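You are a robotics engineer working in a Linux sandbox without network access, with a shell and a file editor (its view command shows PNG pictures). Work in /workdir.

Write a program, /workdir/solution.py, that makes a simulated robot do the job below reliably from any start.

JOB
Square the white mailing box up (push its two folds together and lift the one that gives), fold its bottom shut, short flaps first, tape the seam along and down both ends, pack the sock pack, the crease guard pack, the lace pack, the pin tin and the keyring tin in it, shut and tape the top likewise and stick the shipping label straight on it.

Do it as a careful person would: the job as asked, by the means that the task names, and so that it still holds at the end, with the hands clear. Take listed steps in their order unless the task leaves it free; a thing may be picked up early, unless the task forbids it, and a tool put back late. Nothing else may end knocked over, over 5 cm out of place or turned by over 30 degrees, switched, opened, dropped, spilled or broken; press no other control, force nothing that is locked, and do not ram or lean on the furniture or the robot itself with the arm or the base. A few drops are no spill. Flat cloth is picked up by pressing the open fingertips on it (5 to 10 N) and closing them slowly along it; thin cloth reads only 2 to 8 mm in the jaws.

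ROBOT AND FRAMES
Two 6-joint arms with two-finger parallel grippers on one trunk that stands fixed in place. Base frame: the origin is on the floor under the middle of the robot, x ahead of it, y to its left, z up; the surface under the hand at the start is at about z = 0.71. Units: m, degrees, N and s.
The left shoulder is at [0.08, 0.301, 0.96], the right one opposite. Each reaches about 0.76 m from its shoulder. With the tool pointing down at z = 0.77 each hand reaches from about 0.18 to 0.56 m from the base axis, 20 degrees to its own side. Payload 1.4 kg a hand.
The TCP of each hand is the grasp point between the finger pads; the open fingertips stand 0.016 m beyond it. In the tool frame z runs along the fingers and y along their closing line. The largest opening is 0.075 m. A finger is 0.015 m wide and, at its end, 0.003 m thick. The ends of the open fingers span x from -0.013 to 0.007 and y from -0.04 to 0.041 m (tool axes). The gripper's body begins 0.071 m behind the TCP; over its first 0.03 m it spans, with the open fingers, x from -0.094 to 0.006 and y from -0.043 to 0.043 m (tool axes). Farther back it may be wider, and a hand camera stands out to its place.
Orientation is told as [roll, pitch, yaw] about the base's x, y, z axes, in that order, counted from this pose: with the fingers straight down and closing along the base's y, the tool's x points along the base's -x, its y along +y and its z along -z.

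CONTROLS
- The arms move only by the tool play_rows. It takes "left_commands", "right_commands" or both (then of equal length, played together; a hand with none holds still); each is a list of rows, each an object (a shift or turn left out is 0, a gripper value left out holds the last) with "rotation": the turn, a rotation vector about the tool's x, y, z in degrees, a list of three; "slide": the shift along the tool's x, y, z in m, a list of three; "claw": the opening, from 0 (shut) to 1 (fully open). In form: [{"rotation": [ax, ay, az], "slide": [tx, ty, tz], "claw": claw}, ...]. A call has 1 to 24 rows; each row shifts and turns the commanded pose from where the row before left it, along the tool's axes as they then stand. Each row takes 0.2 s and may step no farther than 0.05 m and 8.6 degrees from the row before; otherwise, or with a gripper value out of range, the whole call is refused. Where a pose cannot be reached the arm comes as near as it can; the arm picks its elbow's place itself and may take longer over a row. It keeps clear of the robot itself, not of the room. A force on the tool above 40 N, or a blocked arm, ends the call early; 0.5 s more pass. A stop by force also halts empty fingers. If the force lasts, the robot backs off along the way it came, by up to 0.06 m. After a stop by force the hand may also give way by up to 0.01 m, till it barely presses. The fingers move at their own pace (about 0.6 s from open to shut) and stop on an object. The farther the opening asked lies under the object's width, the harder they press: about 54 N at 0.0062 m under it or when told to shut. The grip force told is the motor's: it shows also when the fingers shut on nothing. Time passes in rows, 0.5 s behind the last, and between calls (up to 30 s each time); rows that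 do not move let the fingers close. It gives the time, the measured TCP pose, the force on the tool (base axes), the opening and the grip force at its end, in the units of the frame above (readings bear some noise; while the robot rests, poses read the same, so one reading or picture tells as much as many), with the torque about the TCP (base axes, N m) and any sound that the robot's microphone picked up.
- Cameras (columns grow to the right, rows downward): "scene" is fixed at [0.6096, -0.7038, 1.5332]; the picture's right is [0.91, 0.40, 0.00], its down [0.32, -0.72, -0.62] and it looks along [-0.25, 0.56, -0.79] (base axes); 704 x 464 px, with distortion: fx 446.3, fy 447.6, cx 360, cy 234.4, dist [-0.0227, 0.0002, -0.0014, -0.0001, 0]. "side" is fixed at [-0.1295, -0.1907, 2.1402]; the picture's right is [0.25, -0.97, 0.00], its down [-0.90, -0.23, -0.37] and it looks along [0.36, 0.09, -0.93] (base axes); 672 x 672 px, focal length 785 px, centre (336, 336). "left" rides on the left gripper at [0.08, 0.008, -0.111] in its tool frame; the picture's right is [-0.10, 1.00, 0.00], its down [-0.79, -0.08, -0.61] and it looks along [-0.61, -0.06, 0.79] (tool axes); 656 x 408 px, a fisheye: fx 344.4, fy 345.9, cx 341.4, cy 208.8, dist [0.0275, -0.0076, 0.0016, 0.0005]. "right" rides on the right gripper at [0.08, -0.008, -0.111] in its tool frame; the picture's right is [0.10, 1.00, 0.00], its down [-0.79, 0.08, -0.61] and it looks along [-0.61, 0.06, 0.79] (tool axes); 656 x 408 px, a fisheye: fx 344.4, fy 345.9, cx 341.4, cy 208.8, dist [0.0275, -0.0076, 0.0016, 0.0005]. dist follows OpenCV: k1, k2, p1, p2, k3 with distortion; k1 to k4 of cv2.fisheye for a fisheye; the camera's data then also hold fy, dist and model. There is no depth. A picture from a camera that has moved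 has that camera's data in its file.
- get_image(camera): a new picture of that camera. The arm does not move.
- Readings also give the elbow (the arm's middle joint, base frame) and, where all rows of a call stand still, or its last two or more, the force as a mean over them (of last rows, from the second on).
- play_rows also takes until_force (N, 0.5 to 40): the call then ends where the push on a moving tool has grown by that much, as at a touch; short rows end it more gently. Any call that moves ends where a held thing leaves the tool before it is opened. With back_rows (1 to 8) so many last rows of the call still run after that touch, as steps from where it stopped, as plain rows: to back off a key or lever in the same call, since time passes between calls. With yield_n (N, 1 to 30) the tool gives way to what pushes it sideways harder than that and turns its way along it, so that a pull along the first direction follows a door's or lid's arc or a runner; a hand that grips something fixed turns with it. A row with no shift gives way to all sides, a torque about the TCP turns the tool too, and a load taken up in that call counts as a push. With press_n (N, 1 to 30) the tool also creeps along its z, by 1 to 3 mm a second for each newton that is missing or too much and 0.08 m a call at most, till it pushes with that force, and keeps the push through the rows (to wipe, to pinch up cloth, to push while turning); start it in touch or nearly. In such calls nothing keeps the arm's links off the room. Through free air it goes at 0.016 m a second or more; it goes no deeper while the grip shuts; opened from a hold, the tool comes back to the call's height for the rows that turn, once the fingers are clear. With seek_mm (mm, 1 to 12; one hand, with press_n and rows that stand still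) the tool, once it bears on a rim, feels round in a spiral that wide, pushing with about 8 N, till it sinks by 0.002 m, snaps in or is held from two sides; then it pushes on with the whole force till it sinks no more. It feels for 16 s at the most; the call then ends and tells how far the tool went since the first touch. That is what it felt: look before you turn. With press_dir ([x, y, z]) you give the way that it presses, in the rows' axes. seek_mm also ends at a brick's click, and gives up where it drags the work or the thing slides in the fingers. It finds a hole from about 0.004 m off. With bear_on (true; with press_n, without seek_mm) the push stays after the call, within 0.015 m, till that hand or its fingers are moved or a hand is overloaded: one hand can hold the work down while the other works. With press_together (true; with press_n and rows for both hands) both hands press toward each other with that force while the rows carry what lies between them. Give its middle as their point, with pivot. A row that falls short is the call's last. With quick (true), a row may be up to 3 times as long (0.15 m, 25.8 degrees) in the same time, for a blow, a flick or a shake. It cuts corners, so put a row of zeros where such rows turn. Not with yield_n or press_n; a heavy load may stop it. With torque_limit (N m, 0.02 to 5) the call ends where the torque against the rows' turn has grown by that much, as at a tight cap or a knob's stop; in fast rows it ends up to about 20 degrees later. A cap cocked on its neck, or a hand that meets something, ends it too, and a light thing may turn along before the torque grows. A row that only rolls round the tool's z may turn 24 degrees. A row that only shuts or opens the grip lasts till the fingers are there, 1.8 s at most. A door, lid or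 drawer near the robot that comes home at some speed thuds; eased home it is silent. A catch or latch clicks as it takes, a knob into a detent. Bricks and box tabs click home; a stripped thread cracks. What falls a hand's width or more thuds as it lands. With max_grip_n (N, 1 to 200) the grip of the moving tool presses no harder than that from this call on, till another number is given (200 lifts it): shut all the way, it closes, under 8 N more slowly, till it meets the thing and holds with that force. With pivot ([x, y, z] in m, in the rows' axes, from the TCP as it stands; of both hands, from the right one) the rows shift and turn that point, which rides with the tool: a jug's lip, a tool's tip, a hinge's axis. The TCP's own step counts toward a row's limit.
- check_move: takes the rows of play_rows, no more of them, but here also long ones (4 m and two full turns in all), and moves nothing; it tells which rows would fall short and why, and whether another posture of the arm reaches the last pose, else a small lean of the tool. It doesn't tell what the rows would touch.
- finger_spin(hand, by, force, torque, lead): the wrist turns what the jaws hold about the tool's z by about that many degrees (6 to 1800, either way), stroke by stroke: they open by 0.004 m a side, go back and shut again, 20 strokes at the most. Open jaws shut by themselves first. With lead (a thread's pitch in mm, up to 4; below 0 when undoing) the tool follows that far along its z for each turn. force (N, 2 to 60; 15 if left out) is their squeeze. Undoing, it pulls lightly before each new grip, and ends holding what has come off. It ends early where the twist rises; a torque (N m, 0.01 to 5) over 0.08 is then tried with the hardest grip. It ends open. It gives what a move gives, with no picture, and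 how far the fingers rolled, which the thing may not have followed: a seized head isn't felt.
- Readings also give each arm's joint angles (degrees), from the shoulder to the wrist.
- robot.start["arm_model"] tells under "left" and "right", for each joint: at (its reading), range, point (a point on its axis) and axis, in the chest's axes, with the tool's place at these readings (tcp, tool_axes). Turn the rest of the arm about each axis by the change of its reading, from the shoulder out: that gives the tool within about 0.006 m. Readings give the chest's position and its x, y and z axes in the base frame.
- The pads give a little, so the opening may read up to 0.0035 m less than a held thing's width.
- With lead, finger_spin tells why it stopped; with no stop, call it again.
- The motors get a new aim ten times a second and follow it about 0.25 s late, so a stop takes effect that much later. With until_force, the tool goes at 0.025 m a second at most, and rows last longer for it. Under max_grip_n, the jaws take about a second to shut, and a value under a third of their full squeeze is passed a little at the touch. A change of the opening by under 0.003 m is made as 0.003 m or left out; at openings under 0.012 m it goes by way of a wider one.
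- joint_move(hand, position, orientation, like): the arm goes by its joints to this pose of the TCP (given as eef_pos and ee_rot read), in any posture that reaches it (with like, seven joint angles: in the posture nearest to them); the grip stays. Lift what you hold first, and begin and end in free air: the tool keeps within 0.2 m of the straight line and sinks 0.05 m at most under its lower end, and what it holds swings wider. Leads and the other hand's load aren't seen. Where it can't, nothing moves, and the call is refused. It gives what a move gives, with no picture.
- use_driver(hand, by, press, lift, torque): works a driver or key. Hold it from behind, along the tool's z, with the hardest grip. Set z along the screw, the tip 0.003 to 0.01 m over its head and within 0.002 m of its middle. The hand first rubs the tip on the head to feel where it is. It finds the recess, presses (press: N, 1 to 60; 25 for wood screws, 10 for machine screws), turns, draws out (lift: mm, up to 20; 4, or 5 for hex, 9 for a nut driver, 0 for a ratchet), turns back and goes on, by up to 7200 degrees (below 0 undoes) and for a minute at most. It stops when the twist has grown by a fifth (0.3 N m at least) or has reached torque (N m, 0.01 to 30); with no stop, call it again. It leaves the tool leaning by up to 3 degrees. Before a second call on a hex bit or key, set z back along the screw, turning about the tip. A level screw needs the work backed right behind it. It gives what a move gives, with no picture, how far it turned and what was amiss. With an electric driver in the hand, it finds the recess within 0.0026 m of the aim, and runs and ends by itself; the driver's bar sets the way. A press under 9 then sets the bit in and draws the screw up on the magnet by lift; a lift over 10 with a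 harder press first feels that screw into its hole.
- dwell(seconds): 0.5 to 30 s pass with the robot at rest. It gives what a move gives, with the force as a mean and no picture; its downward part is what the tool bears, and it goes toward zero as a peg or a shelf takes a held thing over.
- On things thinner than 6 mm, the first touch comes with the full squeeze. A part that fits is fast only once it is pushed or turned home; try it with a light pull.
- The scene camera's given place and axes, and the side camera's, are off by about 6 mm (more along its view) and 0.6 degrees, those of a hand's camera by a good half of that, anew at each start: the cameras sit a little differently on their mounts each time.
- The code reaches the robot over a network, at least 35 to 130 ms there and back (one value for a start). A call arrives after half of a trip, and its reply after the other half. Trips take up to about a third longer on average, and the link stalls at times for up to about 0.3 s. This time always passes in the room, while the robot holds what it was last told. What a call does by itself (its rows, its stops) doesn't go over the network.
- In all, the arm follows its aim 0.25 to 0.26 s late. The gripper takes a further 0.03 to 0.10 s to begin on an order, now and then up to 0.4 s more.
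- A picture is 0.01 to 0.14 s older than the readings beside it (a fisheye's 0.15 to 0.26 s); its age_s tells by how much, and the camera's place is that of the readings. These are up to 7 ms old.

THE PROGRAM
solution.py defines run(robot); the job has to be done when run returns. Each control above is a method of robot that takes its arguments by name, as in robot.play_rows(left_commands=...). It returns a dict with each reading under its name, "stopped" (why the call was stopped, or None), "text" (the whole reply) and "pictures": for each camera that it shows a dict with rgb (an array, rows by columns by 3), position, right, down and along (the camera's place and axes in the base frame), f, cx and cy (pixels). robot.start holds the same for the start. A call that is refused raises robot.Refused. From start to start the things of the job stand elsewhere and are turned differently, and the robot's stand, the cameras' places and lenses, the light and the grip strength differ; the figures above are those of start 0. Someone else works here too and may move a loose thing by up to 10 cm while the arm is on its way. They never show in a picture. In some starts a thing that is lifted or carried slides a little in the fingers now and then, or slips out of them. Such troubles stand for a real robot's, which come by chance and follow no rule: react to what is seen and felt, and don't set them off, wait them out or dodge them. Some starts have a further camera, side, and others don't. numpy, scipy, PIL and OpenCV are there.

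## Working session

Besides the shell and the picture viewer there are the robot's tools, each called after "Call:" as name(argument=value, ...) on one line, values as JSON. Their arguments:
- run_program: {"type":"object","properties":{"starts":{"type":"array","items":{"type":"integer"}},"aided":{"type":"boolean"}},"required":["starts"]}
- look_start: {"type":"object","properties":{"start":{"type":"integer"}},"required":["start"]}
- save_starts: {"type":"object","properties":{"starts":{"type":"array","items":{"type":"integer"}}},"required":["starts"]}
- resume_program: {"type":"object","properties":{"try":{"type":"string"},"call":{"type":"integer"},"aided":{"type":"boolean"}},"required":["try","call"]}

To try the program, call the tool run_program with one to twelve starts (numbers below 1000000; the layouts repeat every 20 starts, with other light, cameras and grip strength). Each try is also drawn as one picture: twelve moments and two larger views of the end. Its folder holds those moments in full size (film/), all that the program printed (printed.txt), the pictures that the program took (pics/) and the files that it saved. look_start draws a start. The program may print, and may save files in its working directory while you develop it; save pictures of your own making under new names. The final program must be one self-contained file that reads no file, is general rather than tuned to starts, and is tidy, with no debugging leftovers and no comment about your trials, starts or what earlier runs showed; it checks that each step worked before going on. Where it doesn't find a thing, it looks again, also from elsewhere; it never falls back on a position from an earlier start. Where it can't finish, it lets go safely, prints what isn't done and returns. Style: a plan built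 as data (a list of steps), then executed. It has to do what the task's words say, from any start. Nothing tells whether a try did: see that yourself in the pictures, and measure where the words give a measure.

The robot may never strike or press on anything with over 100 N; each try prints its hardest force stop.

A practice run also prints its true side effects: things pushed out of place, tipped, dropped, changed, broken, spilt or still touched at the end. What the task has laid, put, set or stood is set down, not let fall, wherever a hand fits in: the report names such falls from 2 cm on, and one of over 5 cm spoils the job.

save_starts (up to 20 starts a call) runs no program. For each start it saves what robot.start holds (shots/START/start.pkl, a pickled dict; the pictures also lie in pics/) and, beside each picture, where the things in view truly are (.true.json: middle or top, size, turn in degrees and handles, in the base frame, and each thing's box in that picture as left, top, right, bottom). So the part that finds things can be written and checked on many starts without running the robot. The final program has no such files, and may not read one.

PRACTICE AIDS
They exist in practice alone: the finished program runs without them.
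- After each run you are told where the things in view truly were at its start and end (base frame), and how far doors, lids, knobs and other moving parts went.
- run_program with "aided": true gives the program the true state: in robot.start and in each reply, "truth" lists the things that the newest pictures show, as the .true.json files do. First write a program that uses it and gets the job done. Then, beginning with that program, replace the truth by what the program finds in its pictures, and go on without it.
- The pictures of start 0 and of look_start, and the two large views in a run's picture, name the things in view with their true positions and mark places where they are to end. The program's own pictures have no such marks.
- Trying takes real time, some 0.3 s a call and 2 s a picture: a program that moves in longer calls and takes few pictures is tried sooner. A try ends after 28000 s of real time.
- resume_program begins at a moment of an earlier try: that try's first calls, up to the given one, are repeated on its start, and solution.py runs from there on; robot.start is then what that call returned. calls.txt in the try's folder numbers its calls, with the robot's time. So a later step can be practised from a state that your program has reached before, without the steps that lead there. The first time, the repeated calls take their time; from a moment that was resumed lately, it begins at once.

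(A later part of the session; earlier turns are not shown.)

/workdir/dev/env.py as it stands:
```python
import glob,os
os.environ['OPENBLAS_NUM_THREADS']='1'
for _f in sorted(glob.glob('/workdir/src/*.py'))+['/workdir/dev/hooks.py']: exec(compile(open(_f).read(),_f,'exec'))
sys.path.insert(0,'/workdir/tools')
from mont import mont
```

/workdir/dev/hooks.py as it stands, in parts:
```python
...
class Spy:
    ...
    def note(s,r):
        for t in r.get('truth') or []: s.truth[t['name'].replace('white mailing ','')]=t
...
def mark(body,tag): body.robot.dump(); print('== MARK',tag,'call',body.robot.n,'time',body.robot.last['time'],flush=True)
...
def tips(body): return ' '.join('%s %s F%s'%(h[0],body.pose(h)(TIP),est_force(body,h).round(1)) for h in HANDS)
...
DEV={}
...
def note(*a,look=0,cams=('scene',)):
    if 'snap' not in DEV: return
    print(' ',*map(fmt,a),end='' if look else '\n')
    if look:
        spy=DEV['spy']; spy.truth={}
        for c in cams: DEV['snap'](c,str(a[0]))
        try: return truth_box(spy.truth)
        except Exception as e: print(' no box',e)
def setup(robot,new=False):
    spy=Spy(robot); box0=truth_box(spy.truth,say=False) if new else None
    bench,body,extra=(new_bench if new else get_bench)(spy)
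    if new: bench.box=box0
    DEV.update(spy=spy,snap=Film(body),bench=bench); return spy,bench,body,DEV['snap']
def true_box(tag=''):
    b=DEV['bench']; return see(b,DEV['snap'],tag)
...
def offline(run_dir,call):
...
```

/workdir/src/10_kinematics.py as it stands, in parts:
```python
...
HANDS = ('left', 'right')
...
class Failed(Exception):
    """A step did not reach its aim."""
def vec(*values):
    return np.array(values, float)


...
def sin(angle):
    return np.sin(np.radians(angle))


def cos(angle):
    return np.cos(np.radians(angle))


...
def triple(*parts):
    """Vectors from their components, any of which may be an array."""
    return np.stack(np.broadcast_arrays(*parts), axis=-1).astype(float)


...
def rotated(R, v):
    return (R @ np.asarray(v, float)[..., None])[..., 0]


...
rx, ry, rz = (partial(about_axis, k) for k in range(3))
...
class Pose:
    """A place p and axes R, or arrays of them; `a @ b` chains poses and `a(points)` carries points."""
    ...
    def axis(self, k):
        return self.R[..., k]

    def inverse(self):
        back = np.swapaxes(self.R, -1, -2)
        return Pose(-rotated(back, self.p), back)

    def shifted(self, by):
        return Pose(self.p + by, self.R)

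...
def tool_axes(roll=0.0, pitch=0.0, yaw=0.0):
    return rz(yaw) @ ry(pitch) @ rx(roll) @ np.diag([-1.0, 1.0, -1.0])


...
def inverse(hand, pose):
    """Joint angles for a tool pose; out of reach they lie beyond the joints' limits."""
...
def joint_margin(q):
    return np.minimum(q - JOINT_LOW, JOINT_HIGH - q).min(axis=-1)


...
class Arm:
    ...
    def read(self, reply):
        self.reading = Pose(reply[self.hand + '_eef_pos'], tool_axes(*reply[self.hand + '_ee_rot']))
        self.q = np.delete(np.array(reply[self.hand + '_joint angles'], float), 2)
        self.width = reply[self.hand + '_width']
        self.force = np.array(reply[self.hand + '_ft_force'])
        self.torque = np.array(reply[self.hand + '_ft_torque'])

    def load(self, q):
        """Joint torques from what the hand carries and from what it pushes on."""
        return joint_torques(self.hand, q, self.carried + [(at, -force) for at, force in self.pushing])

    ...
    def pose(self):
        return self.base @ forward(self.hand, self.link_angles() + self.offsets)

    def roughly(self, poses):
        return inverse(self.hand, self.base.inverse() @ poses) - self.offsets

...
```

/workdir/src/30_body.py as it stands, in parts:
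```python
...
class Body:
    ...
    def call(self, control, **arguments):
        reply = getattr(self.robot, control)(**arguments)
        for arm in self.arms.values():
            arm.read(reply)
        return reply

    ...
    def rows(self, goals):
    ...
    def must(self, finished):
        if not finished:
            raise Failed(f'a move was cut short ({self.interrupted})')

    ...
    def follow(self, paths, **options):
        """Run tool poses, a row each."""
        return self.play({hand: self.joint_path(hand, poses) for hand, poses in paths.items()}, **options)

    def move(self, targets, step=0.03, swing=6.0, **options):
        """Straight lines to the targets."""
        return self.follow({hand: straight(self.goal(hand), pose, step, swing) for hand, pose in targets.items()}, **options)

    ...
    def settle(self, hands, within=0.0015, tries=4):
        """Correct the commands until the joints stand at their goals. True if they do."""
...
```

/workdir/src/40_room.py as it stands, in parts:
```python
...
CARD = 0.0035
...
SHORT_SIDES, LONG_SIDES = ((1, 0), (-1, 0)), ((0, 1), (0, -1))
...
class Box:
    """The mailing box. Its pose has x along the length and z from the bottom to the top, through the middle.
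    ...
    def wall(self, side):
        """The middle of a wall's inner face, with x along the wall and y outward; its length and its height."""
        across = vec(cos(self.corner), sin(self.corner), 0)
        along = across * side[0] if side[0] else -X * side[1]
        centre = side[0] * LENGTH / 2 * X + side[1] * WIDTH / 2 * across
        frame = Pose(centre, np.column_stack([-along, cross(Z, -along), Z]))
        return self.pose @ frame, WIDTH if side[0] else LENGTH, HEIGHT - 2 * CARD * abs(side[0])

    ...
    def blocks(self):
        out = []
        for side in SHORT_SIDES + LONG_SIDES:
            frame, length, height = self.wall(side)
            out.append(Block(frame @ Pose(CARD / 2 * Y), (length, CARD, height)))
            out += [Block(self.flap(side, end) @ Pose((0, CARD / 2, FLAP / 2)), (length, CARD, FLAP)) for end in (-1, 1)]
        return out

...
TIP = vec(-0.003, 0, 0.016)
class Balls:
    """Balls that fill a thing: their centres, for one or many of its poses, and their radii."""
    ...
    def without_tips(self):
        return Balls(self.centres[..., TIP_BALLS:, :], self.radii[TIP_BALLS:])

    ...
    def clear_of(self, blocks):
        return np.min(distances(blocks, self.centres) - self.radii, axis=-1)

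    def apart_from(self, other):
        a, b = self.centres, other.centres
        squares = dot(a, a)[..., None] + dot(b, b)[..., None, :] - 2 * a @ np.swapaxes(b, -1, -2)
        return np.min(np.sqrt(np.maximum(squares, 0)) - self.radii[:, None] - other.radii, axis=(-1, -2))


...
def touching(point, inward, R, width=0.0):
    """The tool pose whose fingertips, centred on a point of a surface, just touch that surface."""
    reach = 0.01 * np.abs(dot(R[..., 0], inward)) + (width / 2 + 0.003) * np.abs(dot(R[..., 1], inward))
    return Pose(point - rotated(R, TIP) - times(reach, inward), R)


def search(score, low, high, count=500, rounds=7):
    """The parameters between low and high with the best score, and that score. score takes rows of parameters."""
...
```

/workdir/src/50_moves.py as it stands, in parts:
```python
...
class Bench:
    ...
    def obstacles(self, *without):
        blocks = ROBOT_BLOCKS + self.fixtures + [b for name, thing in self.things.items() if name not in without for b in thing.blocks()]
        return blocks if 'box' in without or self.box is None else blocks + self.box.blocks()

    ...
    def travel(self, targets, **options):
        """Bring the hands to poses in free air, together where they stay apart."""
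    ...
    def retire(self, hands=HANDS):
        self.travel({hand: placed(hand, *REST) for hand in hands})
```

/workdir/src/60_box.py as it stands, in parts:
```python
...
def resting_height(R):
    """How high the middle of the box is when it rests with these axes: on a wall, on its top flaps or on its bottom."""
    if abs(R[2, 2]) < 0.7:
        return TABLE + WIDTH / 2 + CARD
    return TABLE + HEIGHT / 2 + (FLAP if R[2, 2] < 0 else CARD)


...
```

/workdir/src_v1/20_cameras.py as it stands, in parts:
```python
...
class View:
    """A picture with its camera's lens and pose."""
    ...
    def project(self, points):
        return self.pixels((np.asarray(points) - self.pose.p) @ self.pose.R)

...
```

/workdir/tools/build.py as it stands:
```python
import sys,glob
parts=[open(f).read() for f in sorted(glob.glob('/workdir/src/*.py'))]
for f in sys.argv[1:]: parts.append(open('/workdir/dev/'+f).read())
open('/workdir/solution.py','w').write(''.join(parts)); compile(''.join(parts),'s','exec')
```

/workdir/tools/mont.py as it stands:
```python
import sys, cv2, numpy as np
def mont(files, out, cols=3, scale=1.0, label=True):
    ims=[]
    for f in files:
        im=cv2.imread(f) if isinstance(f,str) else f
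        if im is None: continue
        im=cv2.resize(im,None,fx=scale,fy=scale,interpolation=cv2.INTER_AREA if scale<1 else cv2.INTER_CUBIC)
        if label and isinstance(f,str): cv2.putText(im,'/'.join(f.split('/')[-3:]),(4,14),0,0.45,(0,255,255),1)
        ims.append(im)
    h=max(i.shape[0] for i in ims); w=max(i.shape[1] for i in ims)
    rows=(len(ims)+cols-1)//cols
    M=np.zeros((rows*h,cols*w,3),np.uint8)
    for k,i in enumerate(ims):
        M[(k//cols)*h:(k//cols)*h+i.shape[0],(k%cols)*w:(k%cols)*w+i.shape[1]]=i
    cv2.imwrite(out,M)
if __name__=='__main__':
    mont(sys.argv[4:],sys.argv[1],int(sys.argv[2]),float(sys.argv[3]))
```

View /workdir/view/a.png

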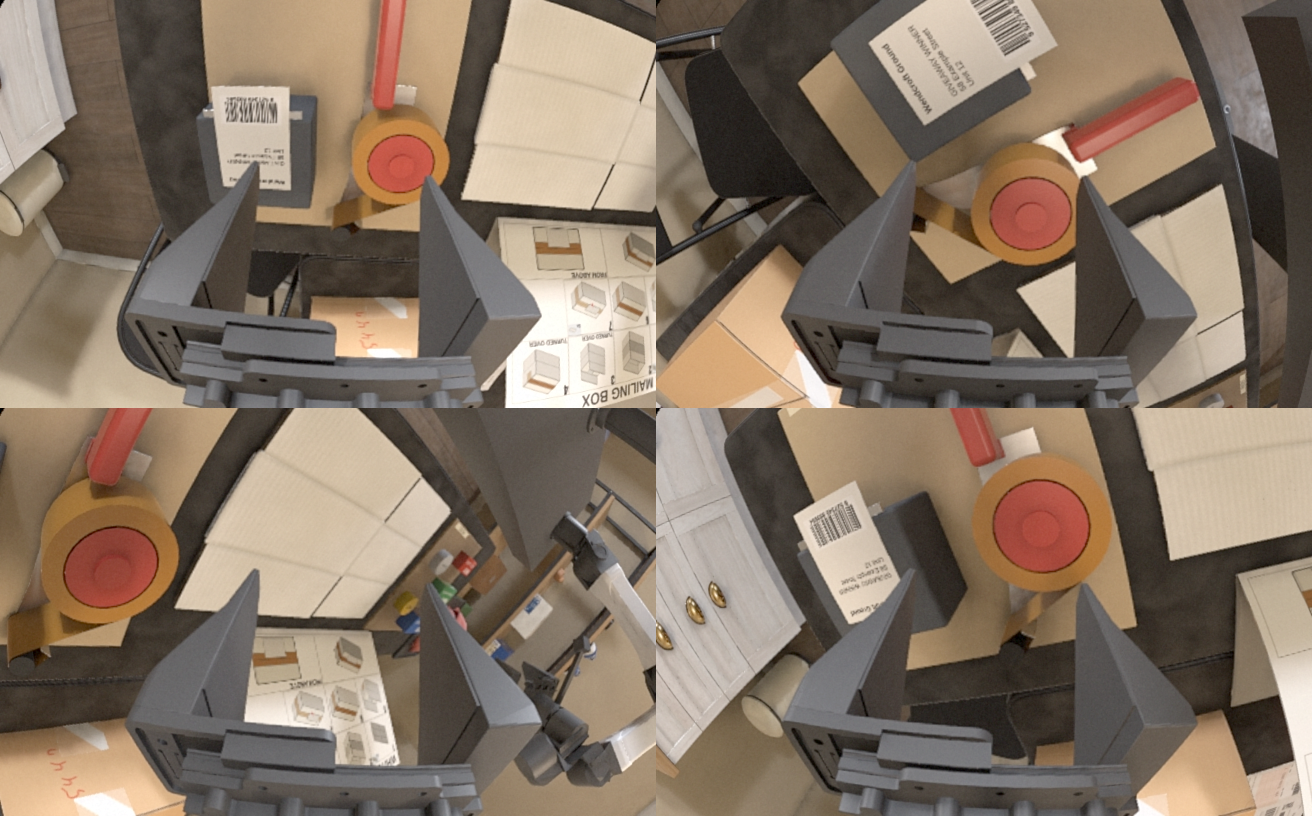

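```bash
cd /workdir && sed -n 1,75p src/20_cameras.py && cat > /tmp/a.py <<'E'
exec(open('/workdir/dev/env.py').read())
import json
best=[]
card=Pose((0.50,0.03,0.71),ry(32))
for f in sorted(glob.glob('runs/005_start0/pics/0[0-3]*_[lr]*.json'))+sorted(glob.glob('start0/pics/000_side.json')):
    d=json.load(open(f)); d['rgb']=cv2.imread(f[:-5]+'.png')
    v=View(f.split('_')[-1][:-5],d)
    s=1800; u,w=np.meshgrid(np.arange(0.23,-0.23,-1/s),np.arange(0.29,0,-1/s))
    px=v.project(card(triple(0*u,u,w))).astype(np.float32)
    im=cv2.remap(d['rgb'],px[...,0],px[...,1],cv2.INTER_CUBIC); g=cv2.cvtColor(im,6)
    best.append((cv2.Laplacian(cv2.GaussianBlur(g,(0,0),1),cv2.CV_32F)[g>120].__abs__().sum(),f,im))
best.sort(key=lambda t:-t[0]); print([b[1] for b in best[:2]])
mont([b[2] for b in best[:1]],'/workdir/view/a.png',1,1.0)
E
python3 /tmp/a.py
```

```text
# ---------------------------------------------------------------- cameras

GRIPPER_OUTLINE = {
    'left': [(238, 160), (256, 170), (260, 330), (415, 315), (410, 160), (426, 145), (500, 215), (575, 305),
             (540, 408), (140, 408), (108, 315), (170, 240)],
    'right': [(255, 145), (272, 160), (268, 305), (410, 322), (408, 170), (424, 165), (490, 230), (552, 315),
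              (530, 408), (150, 408), (112, 305), (180, 225)]}


class View:
    """A picture with its camera's lens and pose."""

    def __init__(self, name, data):
        self.name = name
        self.rgb = np.ascontiguousarray(data['rgb'])
        u, _, vt = np.linalg.svd(np.column_stack([data['right'], data['down'], data['along']]))
        self.pose = Pose(data['position'], u @ vt)
        self.focal = vec(data['f'], data.get('fy', data['f']))
        self.centre = vec(data['cx'], data['cy'])
        self.dist = np.array(data.get('dist', np.zeros(5)), float)
        self.fisheye = data.get('model') == 'fisheye'
        self.size = vec(*self.rgb.shape[1::-1])

    def pixels(self, local):
        x, y, z = local[..., 0], local[..., 1], local[..., 2]
        k = self.dist
        if self.fisheye:
            r = np.hypot(x, y) + 1e-9
            t = np.arctan2(r, z)
            t2 = np.minimum(t * t, 2.5)
            gain = t * (1 + t2 * (k[0] + t2 * (k[1] + t2 * (k[2] + t2 * k[3])))) / r
            u, v = x * gain, y * gain
        else:
            z = np.maximum(z, 1e-3)
            x, y = x / z, y / z
            r2 = np.minimum(x * x + y * y, 2.5)
            gain = 1 + r2 * (k[0] + r2 * (k[1] + r2 * k[4]))
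            u = x * gain + 2 * k[2] * x * y + k[3] * (r2 + 2 * x * x)
            v = y * gain + k[2] * (r2 + 2 * y * y) + 2 * k[3] * x * y
        return np.stack([u, v], axis=-1) * self.focal + self.centre

    def project(self, points):
        return self.pixels((np.asarray(points) - self.pose.p) @ self.pose.R)

    def bearings(self, pixels):
        """Unit rays through pixels, in the camera's axes."""
        want = (np.asarray(pixels, float) - self.centre) / self.focal
        guess = want.copy()
        for _ in range(8):
            r = np.linalg.norm(guess, axis=-1, keepdims=True) + 1e-9
            rays = np.concatenate([guess * np.sin(r) / r, np.cos(r)] if self.fisheye else [guess, np.ones_like(r)], axis=-1)
            guess = guess + want - (self.pixels(rays) - self.centre) / self.focal
        return unit(rays)

    def on_level(self, pixels, height):
        rays = self.bearings(pixels) @ self.pose.R.T
        return self.pose.p + rays * ((height - self.pose.p[2]) / rays[..., 2:])

    def open_mask(self):
        """255 where the camera's own gripper does not cover the picture."""
        mask = np.full(self.rgb.shape[:2], 255, np.uint8)
        if self.name in GRIPPER_OUTLINE:
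            cv2.fillPoly(mask, [np.array(GRIPPER_OUTLINE[self.name], np.int32)], 0)
        return mask


def sample(image, pixels):
    """Bilinear values of an image at an array of pixels; zero outside it."""
    flat = np.asarray(pixels, np.float32).reshape(-1, 2)
    padded = np.concatenate([flat, np.zeros((-len(flat) % 256 or 256, 2), np.float32)]).reshape(-1, 256, 2)
    values = cv2.remap(image, np.clip(padded, -9, 9999), None, cv2.INTER_LINEAR)
    return values.reshape((-1,) + image.shape[2:])[:len(flat)].reshape(np.shape(pixels)[:-1] + image.shape[2:])

['start0/pics/000_side.json', 'runs/005_start0/pics/005_right.json']
```

View /workdir/view/a.png

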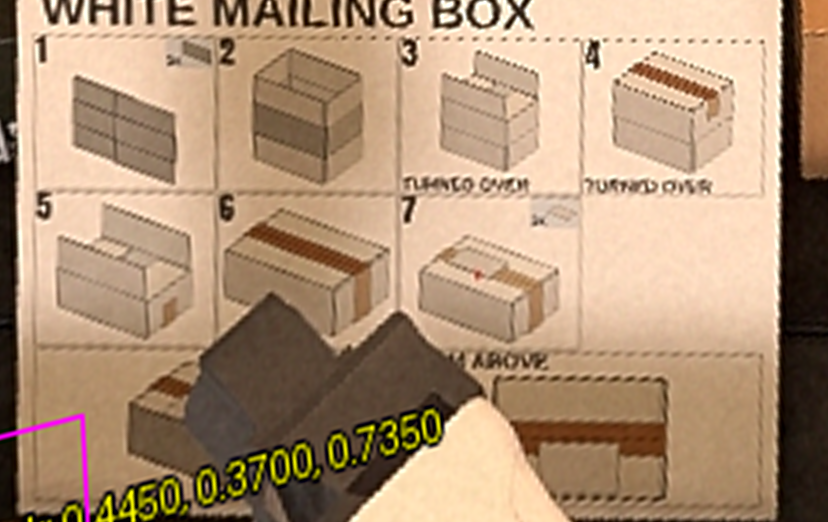

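```bash
cd /workdir && cat > /tmp/a.py <<'E'
exec(open('/workdir/dev/env.py').read())
ROLLER=vec(0.105,-0.0608,0)
def grip(beta,gx=-0.112): return Pose((gx,-0.028,0),tool_axes(0,-beta,0))
def gun(p,h,g,tilt=0):
    # travel heading h, contact dir g
    R=rz(h)@rx(tilt)@np.array([[0,-1,0],[0,0,1],[-1,0,0.]]).T.T
    base=np.column_stack([-Z,-X,Y])  # x_gun down, y_gun = -travel
    R=rz(h)@rx(tilt)@base@rz(-np.asarray(g,float))
    return Pose(p-rotated(R,ROLLER),R)
s=np.array([-0.125,-0.06,0,0.06,0.12,0.175]); dz=np.array([0.012]*5+[-0.03])
for top in (0.90,0.818):
  for c in ((0.34,-0.03),(0.34,0.05),(0.40,0.0),(0.30,0.0)):
    for beta in (0,20,35,50):
        o=[]
        for h in (45,60,70,80,90,100):
            p=vec(*c,top)+s[:,None]*vec(cos(h),sin(h),0)+dz[:,None]*Z
            g=np.arange(-30,33,4.)[:,None,None]; t=np.array([-3,0,3.])[None,:,None]
            T=gun(p,h,g+0*t,t+0*g)@grip(beta); q=inverse('right',T); m=joint_margin(q).max(axis=1)
            best=m.max(axis=0); gi=m.argmax(axis=0)
            o.append('%4.0f(%3.0f,%3.0f)'%(best.min(),g.ravel()[gi[0]],g.ravel()[gi[-1]]))
        print(top,c,beta,*o)
E
python3 /tmp/a.py
```

```text
0.9 (0.34, -0.03) 0  -91( 30, 30)  -47( 30, 30)   -7( 30, 18)  -20(-30,-30)  -27(-30,-30)  -30(-30,-30)
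0.9 (0.34, -0.03) 20  -31( 30, 30)  -15( 14, 26)   18(  6, 22)   -1(-30, 30)  -34( 30, 30)  -40( 30, 30)
0.9 (0.34, -0.03) 35  -27( 30, 30)   -7( 18, 30)   18( 22, 18)    5(-18,  2)  -15(-30, -6)  -42(-30,-18)
0.9 (0.34, -0.03) 50  -20( 22, 30)   -0( 26, 30)   12( 22, 18)    1(-10, 10)   -6(-30,  2)  -25(-30,-10)
0.9 (0.34, 0.05) 0 -111( 30, 30)  -96( 30, 30)  -36( 30, 30)  -10(-30,-18)  -25(-30,-30)  -29(-30,-30)
0.9 (0.34, 0.05) 20  -65( 30, 30)  -15( 30, 30)   19( 22, 22)   10(-18, 30)  -22( 30, 30)  -32( 30, 30)
0.9 (0.34, 0.05) 35  -32( 30, 30)   -3( 30, 30)   25( 30, 30)   11( -6, 30)   -4(-30, 30)  -31(-30, 30)
0.9 (0.34, 0.05) 50  -14( 30, 30)    5( 30, 30)   23( 30, 26)    8(  2, 18)   -4(-18, 10)  -15(-30,  2)
0.9 (0.4, 0.0) 0 -104( 30, 30)  -39(-18, 30)  -11(-30, 30)  -25(-30,-30)  -29(-30,-30)  -31(-30,-30)
0.9 (0.4, 0.0) 20  -34( 30, 30)   19( 22, 22)    9(-18, 30)  -22( 30, 30)  -31( 30, 30)  -37( 30, 30)
0.9 (0.4, 0.0) 35  -11( 30, 30)   27( 30, 30)   11( -6, 30)   -5(-30, 30)  -31(-30, 30)  -45( 30, 30)
0.9 (0.4, 0.0) 50   -2( 30, 30)   24( 30, 26)    7(  2, 18)   -4(-18, 10)  -16(-30,  2)  -35(-30, -6)
0.9 (0.3, 0.0) 0  -97( 30, 30)  -63( 30, 30)  -36( 30, 30)  -22( 30, 30)  -22(-30,-30)  -28(-30,-30)
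0.9 (0.3, 0.0) 20  -36( 30, 30)  -28( 30, 30)   -9( 14, 22)   16( -2, 30)  -13(-30, 30)  -37( 30, 30)
0.9 (0.3, 0.0) 35  -30( 30, 30)  -21( 14, 30)   -2( 22, 26)   16( 14, 14)    2(-26,  2)  -22(-30,-10)
0.9 (0.3, 0.0) 50  -25( 30, 30)  -14( 18, 30)    5( 30, 26)    8( 10, 14)   -1(-14,  6)   -9(-30, -2)
0.818 (0.34, -0.03) 0  -80( 30, 30)  -35( 30, 30)   -9( 30, 18)  -20(-30,-30)  -27(-30,-30)  -30(-30,-30)
0.818 (0.34, -0.03) 20  -11( 30, 30)    5( 18, 18)   18(-18, 22)   -1(-30,-10)  -34( 30, 30)  -40( 30, 30)
0.818 (0.34, -0.03) 35   -7( 30, 30)   11( 18, 22)   26( 14, 10)   10(-30, -2)  -15(-30,-14)  -42(-30,-26)
0.818 (0.34, -0.03) 50   -2( 22, 30)   15( 22, 22)   18(  6, 10)    7(-22,  2)   -5(-30, -6)  -25(-30,-14)
0.818 (0.34, 0.05) 0 -103( 30, 30)  -87( 30, 30)  -12( 30, 30)  -15(-26,-18)  -25(-30,-30)  -29(-30,-30)
0.818 (0.34, 0.05) 20  -50( 30, 30)    5( 30, 30)   19(  2, 14)   12(-26, 30)  -22( 30, 30)  -32( 30, 30)
0.818 (0.34, 0.05) 35   -5( 30, 30)   17( 30, 26)   31( 22, 30)   14(-14,  6)   -4(-30, 30)  -31(-30, 30)
0.818 (0.34, 0.05) 50    4( 30, 30)   23( 30, 30)   28( 22, 18)   12(-10, 10)    1(-30,  2)  -15(-30, -6)
0.818 (0.4, 0.0) 0  -95( 30, 30)  -12( 30, 30)  -14(-30, 30)  -25(-30,-30)  -29(-30,-30)  -31(-30,-30)
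0.818 (0.4, 0.0) 20   -3( 30, 30)   19(  2, 18)   12(-26, 30)  -22( 30, 30)  -31( 30, 30)  -37( 30, 30)
0.818 (0.4, 0.0) 35    8( 30, 30)   30( 22, 30)   14(-14,  6)   -5(-30, 30)  -31(-30, 30)  -45( 30, 30)
0.818 (0.4, 0.0) 50   17( 30, 30)   27( 22, 18)   12(-10, 10)    1(-26,  2)  -16(-30, -2)  -35(-30,-10)
0.818 (0.3, 0.0) 0  -87( 30, 30)  -52( 30, 30)  -23( 30, 30)  -22( 30, 30)  -22(-30,-30)  -28(-30,-30)
0.818 (0.3, 0.0) 20  -18( 30, 30)   -6( 30, 30)   11( 14, 14)   17(-10, 30)  -13(-30, 30)  -37( 30, 30)
0.818 (0.3, 0.0) 35  -11( 30, 30)   -2( 14, 26)   15( 18, 18)   21( -2,  6)    6(-30, -6)  -22(-30,-18)
0.818 (0.3, 0.0) 50   -6( 30, 30)    3( 18, 26)   18( 26, 18)   15( -2, 10)    6(-26, -2)   -9(-30,-10)
```

```bash
cd /workdir
python3 - <<'E'
s=open('/workdir/src/50_moves.py').read()
s+='''
    def postures(self, touches, width, boxes, lean=90.0):
        """Tool axes, one set for each hand, with which its fingertips can make all its touches.

        A hand's touches are points and inward normals, one of each for every state of the box in `boxes`."""
        room, scenes = self.obstacles('box'), [box.blocks() for box in boxes]
        others = [self.balls(hand) for hand in HANDS if hand not in touches]

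        def axes(rows):
            return {hand: tool_axes(*rows[..., 3 * k:3 * k + 2].T) @ rz(rows[..., 3 * k + 2]) for k, hand in enumerate(touches)}

        def score(rows):
            margins, arms, slant = [], list(others), 0
            for hand, R in axes(rows).items():
                points, inward = touches[hand]
                q = self.body.arms[hand].roughly(touching(points, inward, R[:, None], width))
                balls = self.balls(hand, q, width)
                rest = balls.without_tips()
                own = np.stack([Balls(rest.centres[:, k], rest.radii).clear_of(scene) for k, scene in enumerate(scenes)], axis=1)
                off = np.degrees(np.arccos(np.clip(R[:, None, :, 2] @ inward.T, -1, 1)))[:, 0]
                margins += [joint_margin(q) / 12, rest.clear_of(room) / 0.02, own / 0.01, 1 + (lean - off) / 5]
                margins += [balls.apart_from(other) / 0.025 for other in arms]
                arms.append(balls)
                slant = slant + off.mean(axis=1)
            return np.minimum(np.min(margins, axis=(0, 2)), 1) - slant / 400

        span = np.tile(vec(60, 60, 170), len(touches))
        best, margin = search(score, -span, span, count=150 * len(touches))
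        note('postures', best.round(), margin) #DEV
        if margin < -0.6:
            raise Failed('the hands find no posture for the work')
        return axes(best)
'''
open('/workdir/src/50_moves.py','w').write(s)
E
cat > src/62_flaps.py <<'E'


# ---------------------------------------------------------------- folding the flaps

def up_end(box):
    return int(np.sign(box.pose.R[2, 2]))


def with_flaps(box, sides, angle):
    other = box.at(box.pose)
    other.flaps.update({(side, up_end(box)): angle for side in sides})
    return other


def fold_pair(bench, sides, angle, seconds, reach=0.066):
    """Fold two opposite flaps at once, each with one hand, and hold them until their creases take a set."""
    body, box = bench.body, bench.box
    end = up_end(box)
    sides = dict(zip(HANDS, sorted(sides, key=lambda side: -box.wall(side)[0].p @ (0.5, 1, 0))))

    def touches(hand, angles):
        flap = box.flap(sides[hand], end, angles)
        return flap((0, CARD, reach)), -flap.axis(1)

    start = min(box.flaps[side, end] for side in sides.values())
    keys = np.linspace(start, angle, 4)
    R = bench.postures({hand: touches(hand, keys) for hand in HANDS}, 0, [with_flaps(box, sides.values(), a) for a in keys])

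    def at(a, gap=0.0):
        return {hand: touching(p - gap * n, n, R[hand]) for hand in HANDS for p, n in [touches(hand, a)]}

    bench.travel(at(start, 0.025), claw=0)
    body.settle(HANDS, 0.003)
    for part in np.array_split(np.arange(start, angle + 1, 5), 3):
        body.must(body.follow({hand: [at(a)[hand] for a in part] for hand in HANDS}))
        note('fold', part[-1], tips(body), look=1) #DEV
    body.call('dwell', seconds=seconds)
    note('held', tips(body), look=1) #DEV
    body.follow({hand: [at(a, 0.004)[hand] for a in np.arange(angle, angle - 61, -10)] for hand in HANDS})
    body.move({hand: pose.shifted(0.03 * Z) for hand, pose in at(angle - 60, 0.02).items()})
    bench.box = with_flaps(box, sides.values(), angle - 45)
E
cat > dev/x16.py <<'E'
def run(robot):
    spy,bench,body,snap=setup(robot); true_box('free')
    fold_pair(bench,SHORT_SIDES,120,12); true_box('short'); mark(body,'short')
    fold_pair(bench,LONG_SIDES,90,12); true_box('long')
    bench.retire(); true_box('end'); mark(body,'end')
E
cat > /tmp/a.py <<'E'
exec(open('/workdir/dev/env.py').read())
DEV['snap']=None
bench=offline('runs/040_start40',97) or offline('runs/038_start40',70)
class Stop(Exception): pass
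def trav(*a,**k): raise Stop
bench.travel=trav
for R in (rz(90)@rx(180),rz(90)):
  for c in ((0.34,-0.03),):
    for sides,a in ((SHORT_SIDES,120),(LONG_SIDES,90)):
        bench.box=Box(Pose((*c,resting_height(R)),R)); t=time.time()
        if a==90: bench.box=with_flaps(bench.box,SHORT_SIDES,90)
        try: fold_pair(bench,sides,a,1)
        except Stop: print(time.time()-t)
E
python3 /tmp/a.py
```

```text
  postures [-33.  -0.  97.  37.   0. -68.] 0.8
0.7612996101379395
  postures [-43.  12.  27.  16. -29. -72.] 0.7633
0.6711947917938232
  postures [-33.  -0.  97.  37.   0. -68.] 0.8
0.6465556621551514
  postures [-38.  19.  61.   9. -21. -92.] 0.778
0.6612997055053711
```

```bash
cd /workdir && python3 tools/build.py hooks.py x16.py
```

```text
(no output)
```

Call:
resume_program(try="040_start40", call=95, aided=true)

```text
start 40: the program crashed; ended at 204 s after 17 calls; force stops 0; side effects: none; picture: runs/041_start40/film.png
truly, at the start (base frame, m): white mailing box middle [0.335, 0.035, 0.712], turned -90.0 degrees; sock pack middle [0.445, 0.37, 0.735], turned -90.0 degrees; white mailing box inside top [0.29, 0.035, 0.798], turned -90.0 degrees; crease guard pack middle [0.35, 0.375, 0.733], turned -90.0 degrees; lace pack middle [0.26, 0.38, 0.729], turned -90.0 degrees; pin tin middle [0.405, 0.25, 0.729], turned -90.0 degrees; keyring tin middle [0.29, 0.255, 0.727], turned -90.0 degrees; shipping label middle [0.37, -0.512, 0.791], turned -90.0 degrees; white mailing box front bottom flap middle [0.241, 0.035, 0.712], turned to 0.0 degrees (shut 90.0, open 0.0); white mailing box left bottom flap middle [0.245, 0.07, 0.719], turned to 0.0 degrees (shut 90.0, open 0.0); white mailing box left wall middle [0.335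, 0.07, 0.719], turned to 2.0 degrees (shut 90.0, open 0.0); white mailing box back bottom flap middle [0.241, -0.135, 0.722], turned to 0.0 degrees (shut 90.0, open 0.0); white mailing box back wall middle [0.335, -0.135, 0.722], turned to 178.0 degrees (shut 90.0, open 0.0); white mailing box right bottom flap middle [0.245, -0.17, 0.715], turned to -0.0 degrees (shut 90.0, open 0.0); white mailing box right wall middle [0.335, -0.17, 0.715], turned to 2.0 degrees (shut 90.0, open 0.0); white mailing box front top flap middle [0.429, 0.035, 0.712], turned to 0.0 degrees (shut 90.0, open 0.0)
truly, at the end (base frame, m): white mailing box middle [0.252, -0.031, 0.846], turned -92.0 degrees; sock pack middle [0.445, 0.37, 0.735], turned -90.0 degrees; white mailing box inside top [0.338, -0.034, 0.891], turned -92.0 degrees; crease guard pack middle [0.35, 0.375, 0.733], turned -90.0 degrees; lace pack middle [0.26, 0.38, 0.729], turned -90.0 degrees; pin tin middle [0.405, 0.25, 0.729], turned -90.0 degrees; keyring tin middle [0.29, 0.255, 0.727], turned -90.0 degrees; shipping label middle [0.37, -0.512, 0.791], turned -90.0 degrees; white mailing box left bottom flap middle [0.343, 0.052, 0.913], turned to 62.7 degrees (shut 90.0, open 0.0); white mailing box right bottom flap middle [0.334, -0.114, 0.912], turned to 64.7 degrees (shut 90.0, open 0.0); white mailing box front bottom flap middle [0.252, -0.031, 0.94], turned to 0.0 degrees (shut 90.0, open 0.0); white mailing box back bottom flap middle [0.425, -0.032, 0.94], turned to 0.0 degrees (shut 90.0, open 0.0); white mailing box left wall middle [0.343, 0.09, 0.846], turned to 91.7 degrees (shut 90.0, open 0.0); white mailing box right wall middle [0.334, -0.153, 0.846], turned to 91.7 degrees (shut 90.0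, open 0.0); white mailing box back wall middle [0.425, -0.032, 0.846], turned to 88.3 degrees (shut 90.0, open 0.0); white mailing box left top flap middle [0.343, 0.09, 0.757], turned to 0.0 degrees (shut 90.0, open 0.0)
truly, parts that move: white mailing box front bottom flap turns from 90 (shut) to 0 (open) degrees: 0 at the start, 0 to 0 on the way, 0 at the end; white mailing box left bottom flap turns from 90 (shut) to 0 (open) degrees: 0 at the start, 0 to 105 on the way, 62.7 at the end; white mailing box left wall turns from 90 (shut) to 0 (open) degrees: 2 at the start, 2 to 93.8 on the way, 91.7 at the end; white mailing box back bottom flap turns from 90 (shut) to 0 (open) degrees: 0 at the start, 0 to 0 on the way, 0 at the end; white mailing box back wall turns from 90 (shut) to 0 (open) degrees: 178 at the start, 86.2 to 178 on the way, 88.3 at the end; white mailing box right bottom flap turns from 90 (shut) to 0 (open) degrees: -0 at the start, -0 to 108.3 on the way, 64.7 at the end; white mailing box right wall turns from 90 (shut) to 0 (open) degrees: 2 at the start, 2 to 93.8 on the way, 91.7 at the end; white mailing box front top flap turns from 90 (shut) to 0 (open) degrees: 0 at the start, 0 to 0 on the way, 0 at the end
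== RESUMED 99
  free   box [ 0.339 -0.03   0.846] u [0.04 1.   0.  ] w [ 0.  0. -1.] yaw 87.8 corner 89.6 fit mm 0.4/4 B:0,-0,0,0 T:0,-0,0,0
  postures [-35.   1.  85.  38.  -2. -75.] 0.8
  fold 40 l [0.342 0.076 0.945] F[ 0.1 -7.3 -7.2] r [ 0.335 -0.129  0.946] F[ 0.5  7.7 -8.8]   box [ 0.339 -0.03   0.846] u [ 0.04  1.   -0.  ] w [ 0. -0. -1.] yaw 87.7 corner 89.6 fit mm 0.7/9 B:20,26,0,0 T:0,-0,0,0
  fold 80 l [0.344 0.041 0.918] F[ 0.4 -6.1 -8. ] r [ 0.336 -0.099  0.915] F[ 0.8  6.4 -7.8]   box [ 0.34  -0.03   0.846] u [ 0.04  1.   -0.  ] w [ 0. -0. -1.] yaw 87.7 corner 89.5 fit mm 1.3/9 B:66,71,0,0 T:0,-0,0,0
  fold 120 l [0.351 0.021 0.885] F[ 0.1 -1.3 -5.1] r [ 0.341 -0.08   0.881] F[ 0.3  0.6 -3.9]   box [ 0.342 -0.032  0.846] u [ 0.04  1.   -0.  ] w [ 0. -0. -1.] yaw 87.7 corner 88.3 fit mm 1.8/9 B:103,107,0,0 T:0,-0,0,0
  held l [0.35  0.021 0.883] F[-0.  -0.9 -4.7] r [ 0.339 -0.081  0.879] F[ 0.2  0.3 -3.5]   box [ 0.342 -0.032  0.846] u [ 0.04  1.   -0.  ] w [ 0. -0. -1.] yaw 87.7 corner 88.3 fit mm 1.9/9 B:105,108,0,0 T:0,-0,0,0
  short   box [ 0.339 -0.031  0.846] u [ 0.04  1.   -0.  ] w [ 0. -0. -1.] yaw 87.9 corner 88.3 fit mm 1.1/9 B:63,65,0,0 T:0,-0,0,0
== MARK short call 116 time 204.0
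  postures [ -31.    2.   73.   21.  -17. -148.] 0.5632
Traceback (most recent call last):
  File "solution.py", line 1299, in run
    fold_pair(bench,LONG_SIDES,90,12); true_box('long')
    ~~~~~~~~~^^^^^^^^^^^^^^^^^^^^^^^^
  File "solution.py", line 1126, in fold_pair
    bench.travel(at(start, 0.025), claw=0)
    ~~~~~~~~~~~~^^^^^^^^^^^^^^^^^^^^^^^^^^
  File "solution.py", line 861, in travel
    goals = {hand: body.joint_path(hand, [pose])[0] for hand, pose in targets.items()}
                   ~~~~~~~~~~~~~~~^^^^^^^^^^^^^^
  File "solution.py", line 587, in joint_path
    raise Failed(f'the {hand} hand cannot reach where it has to go')
<run_path>.Failed: the left hand cannot reach where it has to go
```

```bash
cd /workdir && python3 - <<'E'
s=open('/workdir/src/62_flaps.py').read()
a=s.index('    def touches(hand, angles)')
s=s[:a]+'''    def touches(hand, angle, gap=0.0):
        flap = box.flap(sides[hand], end, angle)
        return flap(triple(0, CARD + gap, reach)), -flap.axis(1)

    def at(angle, gap=0.0):
        return {hand: touching(*touches(hand, angle, gap), R[hand]) for hand in HANDS}

    start = min(box.flaps[side, end] for side in sides.values())
    keys, gaps = np.r_[start, np.linspace(start, angle, 4)], vec(0.02, 0, 0, 0, 0)
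    R = bench.postures({hand: touches(hand, keys, gaps) for hand in HANDS}, 0, [with_flaps(box, sides.values(), a) for a in keys])
    bench.travel(at(start, 0.02), claw=0)
    body.settle(HANDS, 0.003)
    body.move(at(start), step=0.008)
    for part in np.array_split(np.linspace(start, angle, 21)[1:], 4):
        for hand, arm in body.arms.items():
            arm.pushing = [(TIP, FLAP_FORCE * min(1, (part.mean() - start) / 40) * touches(hand, part[-1])[1])]
        body.must(body.follow({hand: [at(a)[hand] for a in part] for hand in HANDS}))
        note('fold', part[-1], tips(body), look=1) #DEV
    body.call('dwell', seconds=seconds)
    note('held', tips(body), look=1) #DEV
    for arm in body.arms.values():
        arm.pushing = []
    body.follow({hand: [at(a, 0.004)[hand] for a in np.arange(angle, angle - 61, -10)] for hand in HANDS})
    body.move(at(angle - 60, 0.02))
    bench.box = with_flaps(box, sides.values(), angle - SPRING_BACK)
'''
s=s.replace("def up_end(box)","FLAP_FORCE, SPRING_BACK = 3.0, 43.0\n\n\ndef up_end(box)")
open('/workdir/src/62_flaps.py','w').write(s)
E
python3 tools/build.py hooks.py x16.py
```

```text
(no output)
```

Call:
resume_program(try="040_start40", call=95, aided=true)

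```text
start 40: the program ran to its end; ended at 247 s after 41 calls; force stops 0; side effects: none; picture: runs/042_start40/film.png
truly, at the start (base frame, m): white mailing box middle [0.335, 0.035, 0.712], turned -90.0 degrees; sock pack middle [0.445, 0.37, 0.735], turned -90.0 degrees; white mailing box inside top [0.29, 0.035, 0.798], turned -90.0 degrees; crease guard pack middle [0.35, 0.375, 0.733], turned -90.0 degrees; lace pack middle [0.26, 0.38, 0.729], turned -90.0 degrees; pin tin middle [0.405, 0.25, 0.729], turned -90.0 degrees; keyring tin middle [0.29, 0.255, 0.727], turned -90.0 degrees; shipping label middle [0.37, -0.512, 0.791], turned -90.0 degrees; white mailing box front bottom flap middle [0.241, 0.035, 0.712], turned to 0.0 degrees (shut 90.0, open 0.0); white mailing box left bottom flap middle [0.245, 0.07, 0.719], turned to 0.0 degrees (shut 90.0, open 0.0); white mailing box left wall middle [0.335, 0.07, 0.719], turned to 2.0 degrees (shut 90.0, open 0.0); white mailing box back bottom flap middle [0.241, -0.135, 0.722], turned to 0.0 degrees (shut 90.0, open 0.0); white mailing box back wall middle [0.335, -0.135, 0.722], turned to 178.0 degrees (shut 90.0, open 0.0); white mailing box right bottom flap middle [0.245, -0.17, 0.715], turned to -0.0 degrees (shut 90.0, open 0.0); white mailing box right wall middle [0.335, -0.17, 0.715], turned to 2.0 degrees (shut 90.0, open 0.0); white mailing box front top flap middle [0.429, 0.035, 0.712], turned to 0.0 degrees (shut 90.0, open 0.0)
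truly, at the end (base frame, m): white mailing box middle [0.296, -0.079, 0.846], turned -63.0 degrees; sock pack middle [0.445, 0.37, 0.735], turned -90.0 degrees; white mailing box inside top [0.373, -0.039, 0.891], turned -63.0 degrees; crease guard pack middle [0.35, 0.375, 0.733], turned -90.0 degrees; lace pack middle [0.26, 0.38, 0.729], turned -90.0 degrees; pin tin middle [0.405, 0.25, 0.729], turned -90.0 degrees; keyring tin middle [0.29, 0.255, 0.727], turned -90.0 degrees; shipping label middle [0.37, -0.512, 0.791], turned -90.0 degrees; label feeder middle [0.396, -0.512, 0.753], turned -90.0 degrees; red tape gun middle [0.363, -0.365, 0.745], turned 0.0 degrees; tan work board middle [0.365, -0.44, 0.713], turned -90.0 degrees; prize board middle [0.35, 0.325, 0.713], turned -90.0 degrees; red t-shirt middle [0.474, 0.629, 0.75], its own corners (two of the hem, then the upper outer ends) [[0.555, 0.584, 0.716], [0.387, 0.559, 0.726], [0.41, 0.616, 0.715], [0.51, 0.629, 0.715]], the middle of its top edge [0.387, 0.689, 0.72], 19% lying open; white mailing box right wall middle [0.43, -0.148, 0.846], turned to 89.1 degrees (shut 90.0, open 0.0); white mailing box front bottom flap middle [0.298, -0.078, 0.94], turned to 1.5 degrees (shut 90.0, open 0.0); white mailing box right bottom flap middle [0.412, -0.111, 0.905], turned to 73.4 degrees (shut 90.0, open 0.0)
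truly, parts that move: white mailing box front bottom flap turns from 90 (shut) to 0 (open) degrees: 0 at the start, 0 to 8.9 on the way, 1.5 at the end; white mailing box left bottom flap turns from 90 (shut) to 0 (open) degrees: 0 at the start, 0 to 119.4 on the way, 71.5 at the end; white mailing box left wall turns from 90 (shut) to 0 (open) degrees: 2 at the start, 2 to 90.4 on the way, 88.6 at the end; white mailing box back bottom flap turns from 90 (shut) to 0 (open) degrees: 0 at the start, 0 to 8.9 on the way, 3.6 at the end; white mailing box back wall turns from 90 (shut) to 0 (open) degrees: 178 at the start, 89.6 to 178 on the way, 91.4 at the end; white mailing box right bottom flap turns from 90 (shut) to 0 (open) degrees: -0 at the start, -0 to 122.2 on the way, 73.4 at the end; white mailing box right wall turns from 90 (shut) to 0 (open) degrees: 2 at the start, 2 to 90.4 on the way, 89.1 at the end; white mailing box front top flap turns from 90 (shut) to 0 (open) degrees: 0 at the start, -10.2 to 0.4 on the way, -1.4 at the end
l [0.345 0.047 0.931] F[ 0.3 -7.3 -8.4] r [ 0.336 -0.104  0.929] F[ 0.7  6.9 -8.2]   box [ 0.339 -0.03   0.846] u [ 0.04  1.   -0.  ] w [ 0. -0. -1.] yaw 87.7 corner 89.7 fit mm 1.2/9 B:52,56,0,0 T:0,-0,0,0
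  fold 90 l [0.344 0.035 0.902] F[ 0.2 -5.4 -8.3] r [ 0.337 -0.093  0.9  ] F[ 0.6  5.2 -7.9]   box [ 0.339 -0.03   0.846] u [ 0.04  1.   -0.  ] w [-0. -0. -1.] yaw 87.7 corner 89.7 fit mm 1.9/9 B:88,92,0,0 T:0,-0,0,0
  fold 120 l [0.344 0.029 0.872] F[ 0.1  0.3 -3.6] r [ 0.336 -0.087  0.869] F[ 0.2 -0.6 -3.1]   box [ 0.339 -0.03   0.846] u [ 0.04  1.   -0.  ] w [-0. -0. -1.] yaw 87.8 corner 89.7 fit mm 2.5/9 B:118,121,0,0 T:0,-0,0,0
  held l [0.342 0.029 0.869] F[ 0.   0.6 -3.1] r [ 0.335 -0.088  0.867] F[ 0.1 -0.3 -3.3]   box [ 0.339 -0.03   0.846] u [ 0.04  1.   -0.  ] w [-0. -0. -1.] yaw 87.8 corner 89.7 fit mm 2.0/9 B:119,122,0,0 T:0,-0,0,0
  short   box [ 0.339 -0.03   0.846] u [ 0.04  1.   -0.  ] w [ 0. -0. -1.] yaw 87.8 corner 89.7 fit mm 1.8/9 B:72,74,0,0 T:0,-0,0,0
== MARK short call 119 time 206.4
  postures [ -35.    2.   67.   30.  -13. -122.] 0.6733
  fold 22.5 l [ 0.43  -0.028  0.957] F[-3.3 -1.1 -1.3] r [ 0.253 -0.024  0.958] F[ 3.2 -0.8  0.3]   box [ 0.341 -0.028  0.846] u [0.04 1.   0.  ] w [-0.  0. -1.] yaw 88.0 corner 90.2 fit mm 1.5/9 B:72,74,7,8 T:0,0,0,1
  fold 45 l [ 0.436 -0.029  0.959] F[-7.6 -1.8 -4.3] r [ 0.257 -0.021  0.947] F[ 8.4 -0.5 -3.3]   box [ 0.346 -0.028  0.846] u [0.04 1.   0.  ] w [-0.  0. -1.] yaw 88.0 corner 90.1 fit mm 1.6/9 B:72,74,8,8 T:0,0,-2,0
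  fold 67.5 l [ 0.45  -0.03   0.959] F[-9.9 -3.  -7.3] r [ 0.27  -0.02   0.939] F[ 11.4   3.9 -13.1]   box [ 0.358 -0.029  0.845] u [0.04 1.   0.  ] w [-0.  0. -1.] yaw 87.9 corner 90.1 fit mm 1.5/9 B:72,74,8,8 T:0,0,-10,0
  fold 90 l [ 0.465 -0.033  0.957] F[-10.1  -4.3  -9.9] r [ 0.276 -0.015  0.914] F[ 10.4   2.8 -12.7]   box [ 0.369 -0.029  0.844] u [0.03 1.   0.  ] w [-0.02  0.   -1.  ] yaw 88.1 corner 90.1 fit mm 1.3/9 B:72,74,8,8 T:0,0,-9,0
  held l [ 0.464 -0.033  0.957] F[-10.3  -3.9  -9.6] r [ 0.274 -0.015  0.906] F[ 9.3  0.4 -8.7]   box [ 0.369 -0.029  0.844] u [0.03 1.   0.  ] w [-0.02  0.   -1.  ] yaw 88.1 corner 90.1 fit mm 1.7/9 B:74,74,9,9 T:0,0,-9,0
  long   box [ 0.342 -0.039  0.849] u [-0.15  0.99  0.01] w [ 0.01  0.01 -1.  ] yaw 98.4 corner 91.4 fit mm 1.7/9 B:72,74,2,4 T:0,-0,-1,0
  end   box [ 0.374 -0.04   0.845] u [-0.46  0.89  0.  ] w [-0.01 -0.01 -1.  ] yaw 117.5 corner 90.9 fit mm 1.0/4 B:72,73,2,4 T:0,-0,-1,0
== MARK end call 140 time 246.8
```

```bash
cd /workdir
sed -i 's/SHORT_SIDES,120,12/SHORT_SIDES,142,20/' dev/x16.py; sed -i "s/        note('fold', part\[-1\], tips(body), look=1) #DEV/        note('fold', part[-1], look=1) #DEV/" src/62_flaps.py; python3 tools/build.py hooks.py x16.py
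```

```text
(no output)
```

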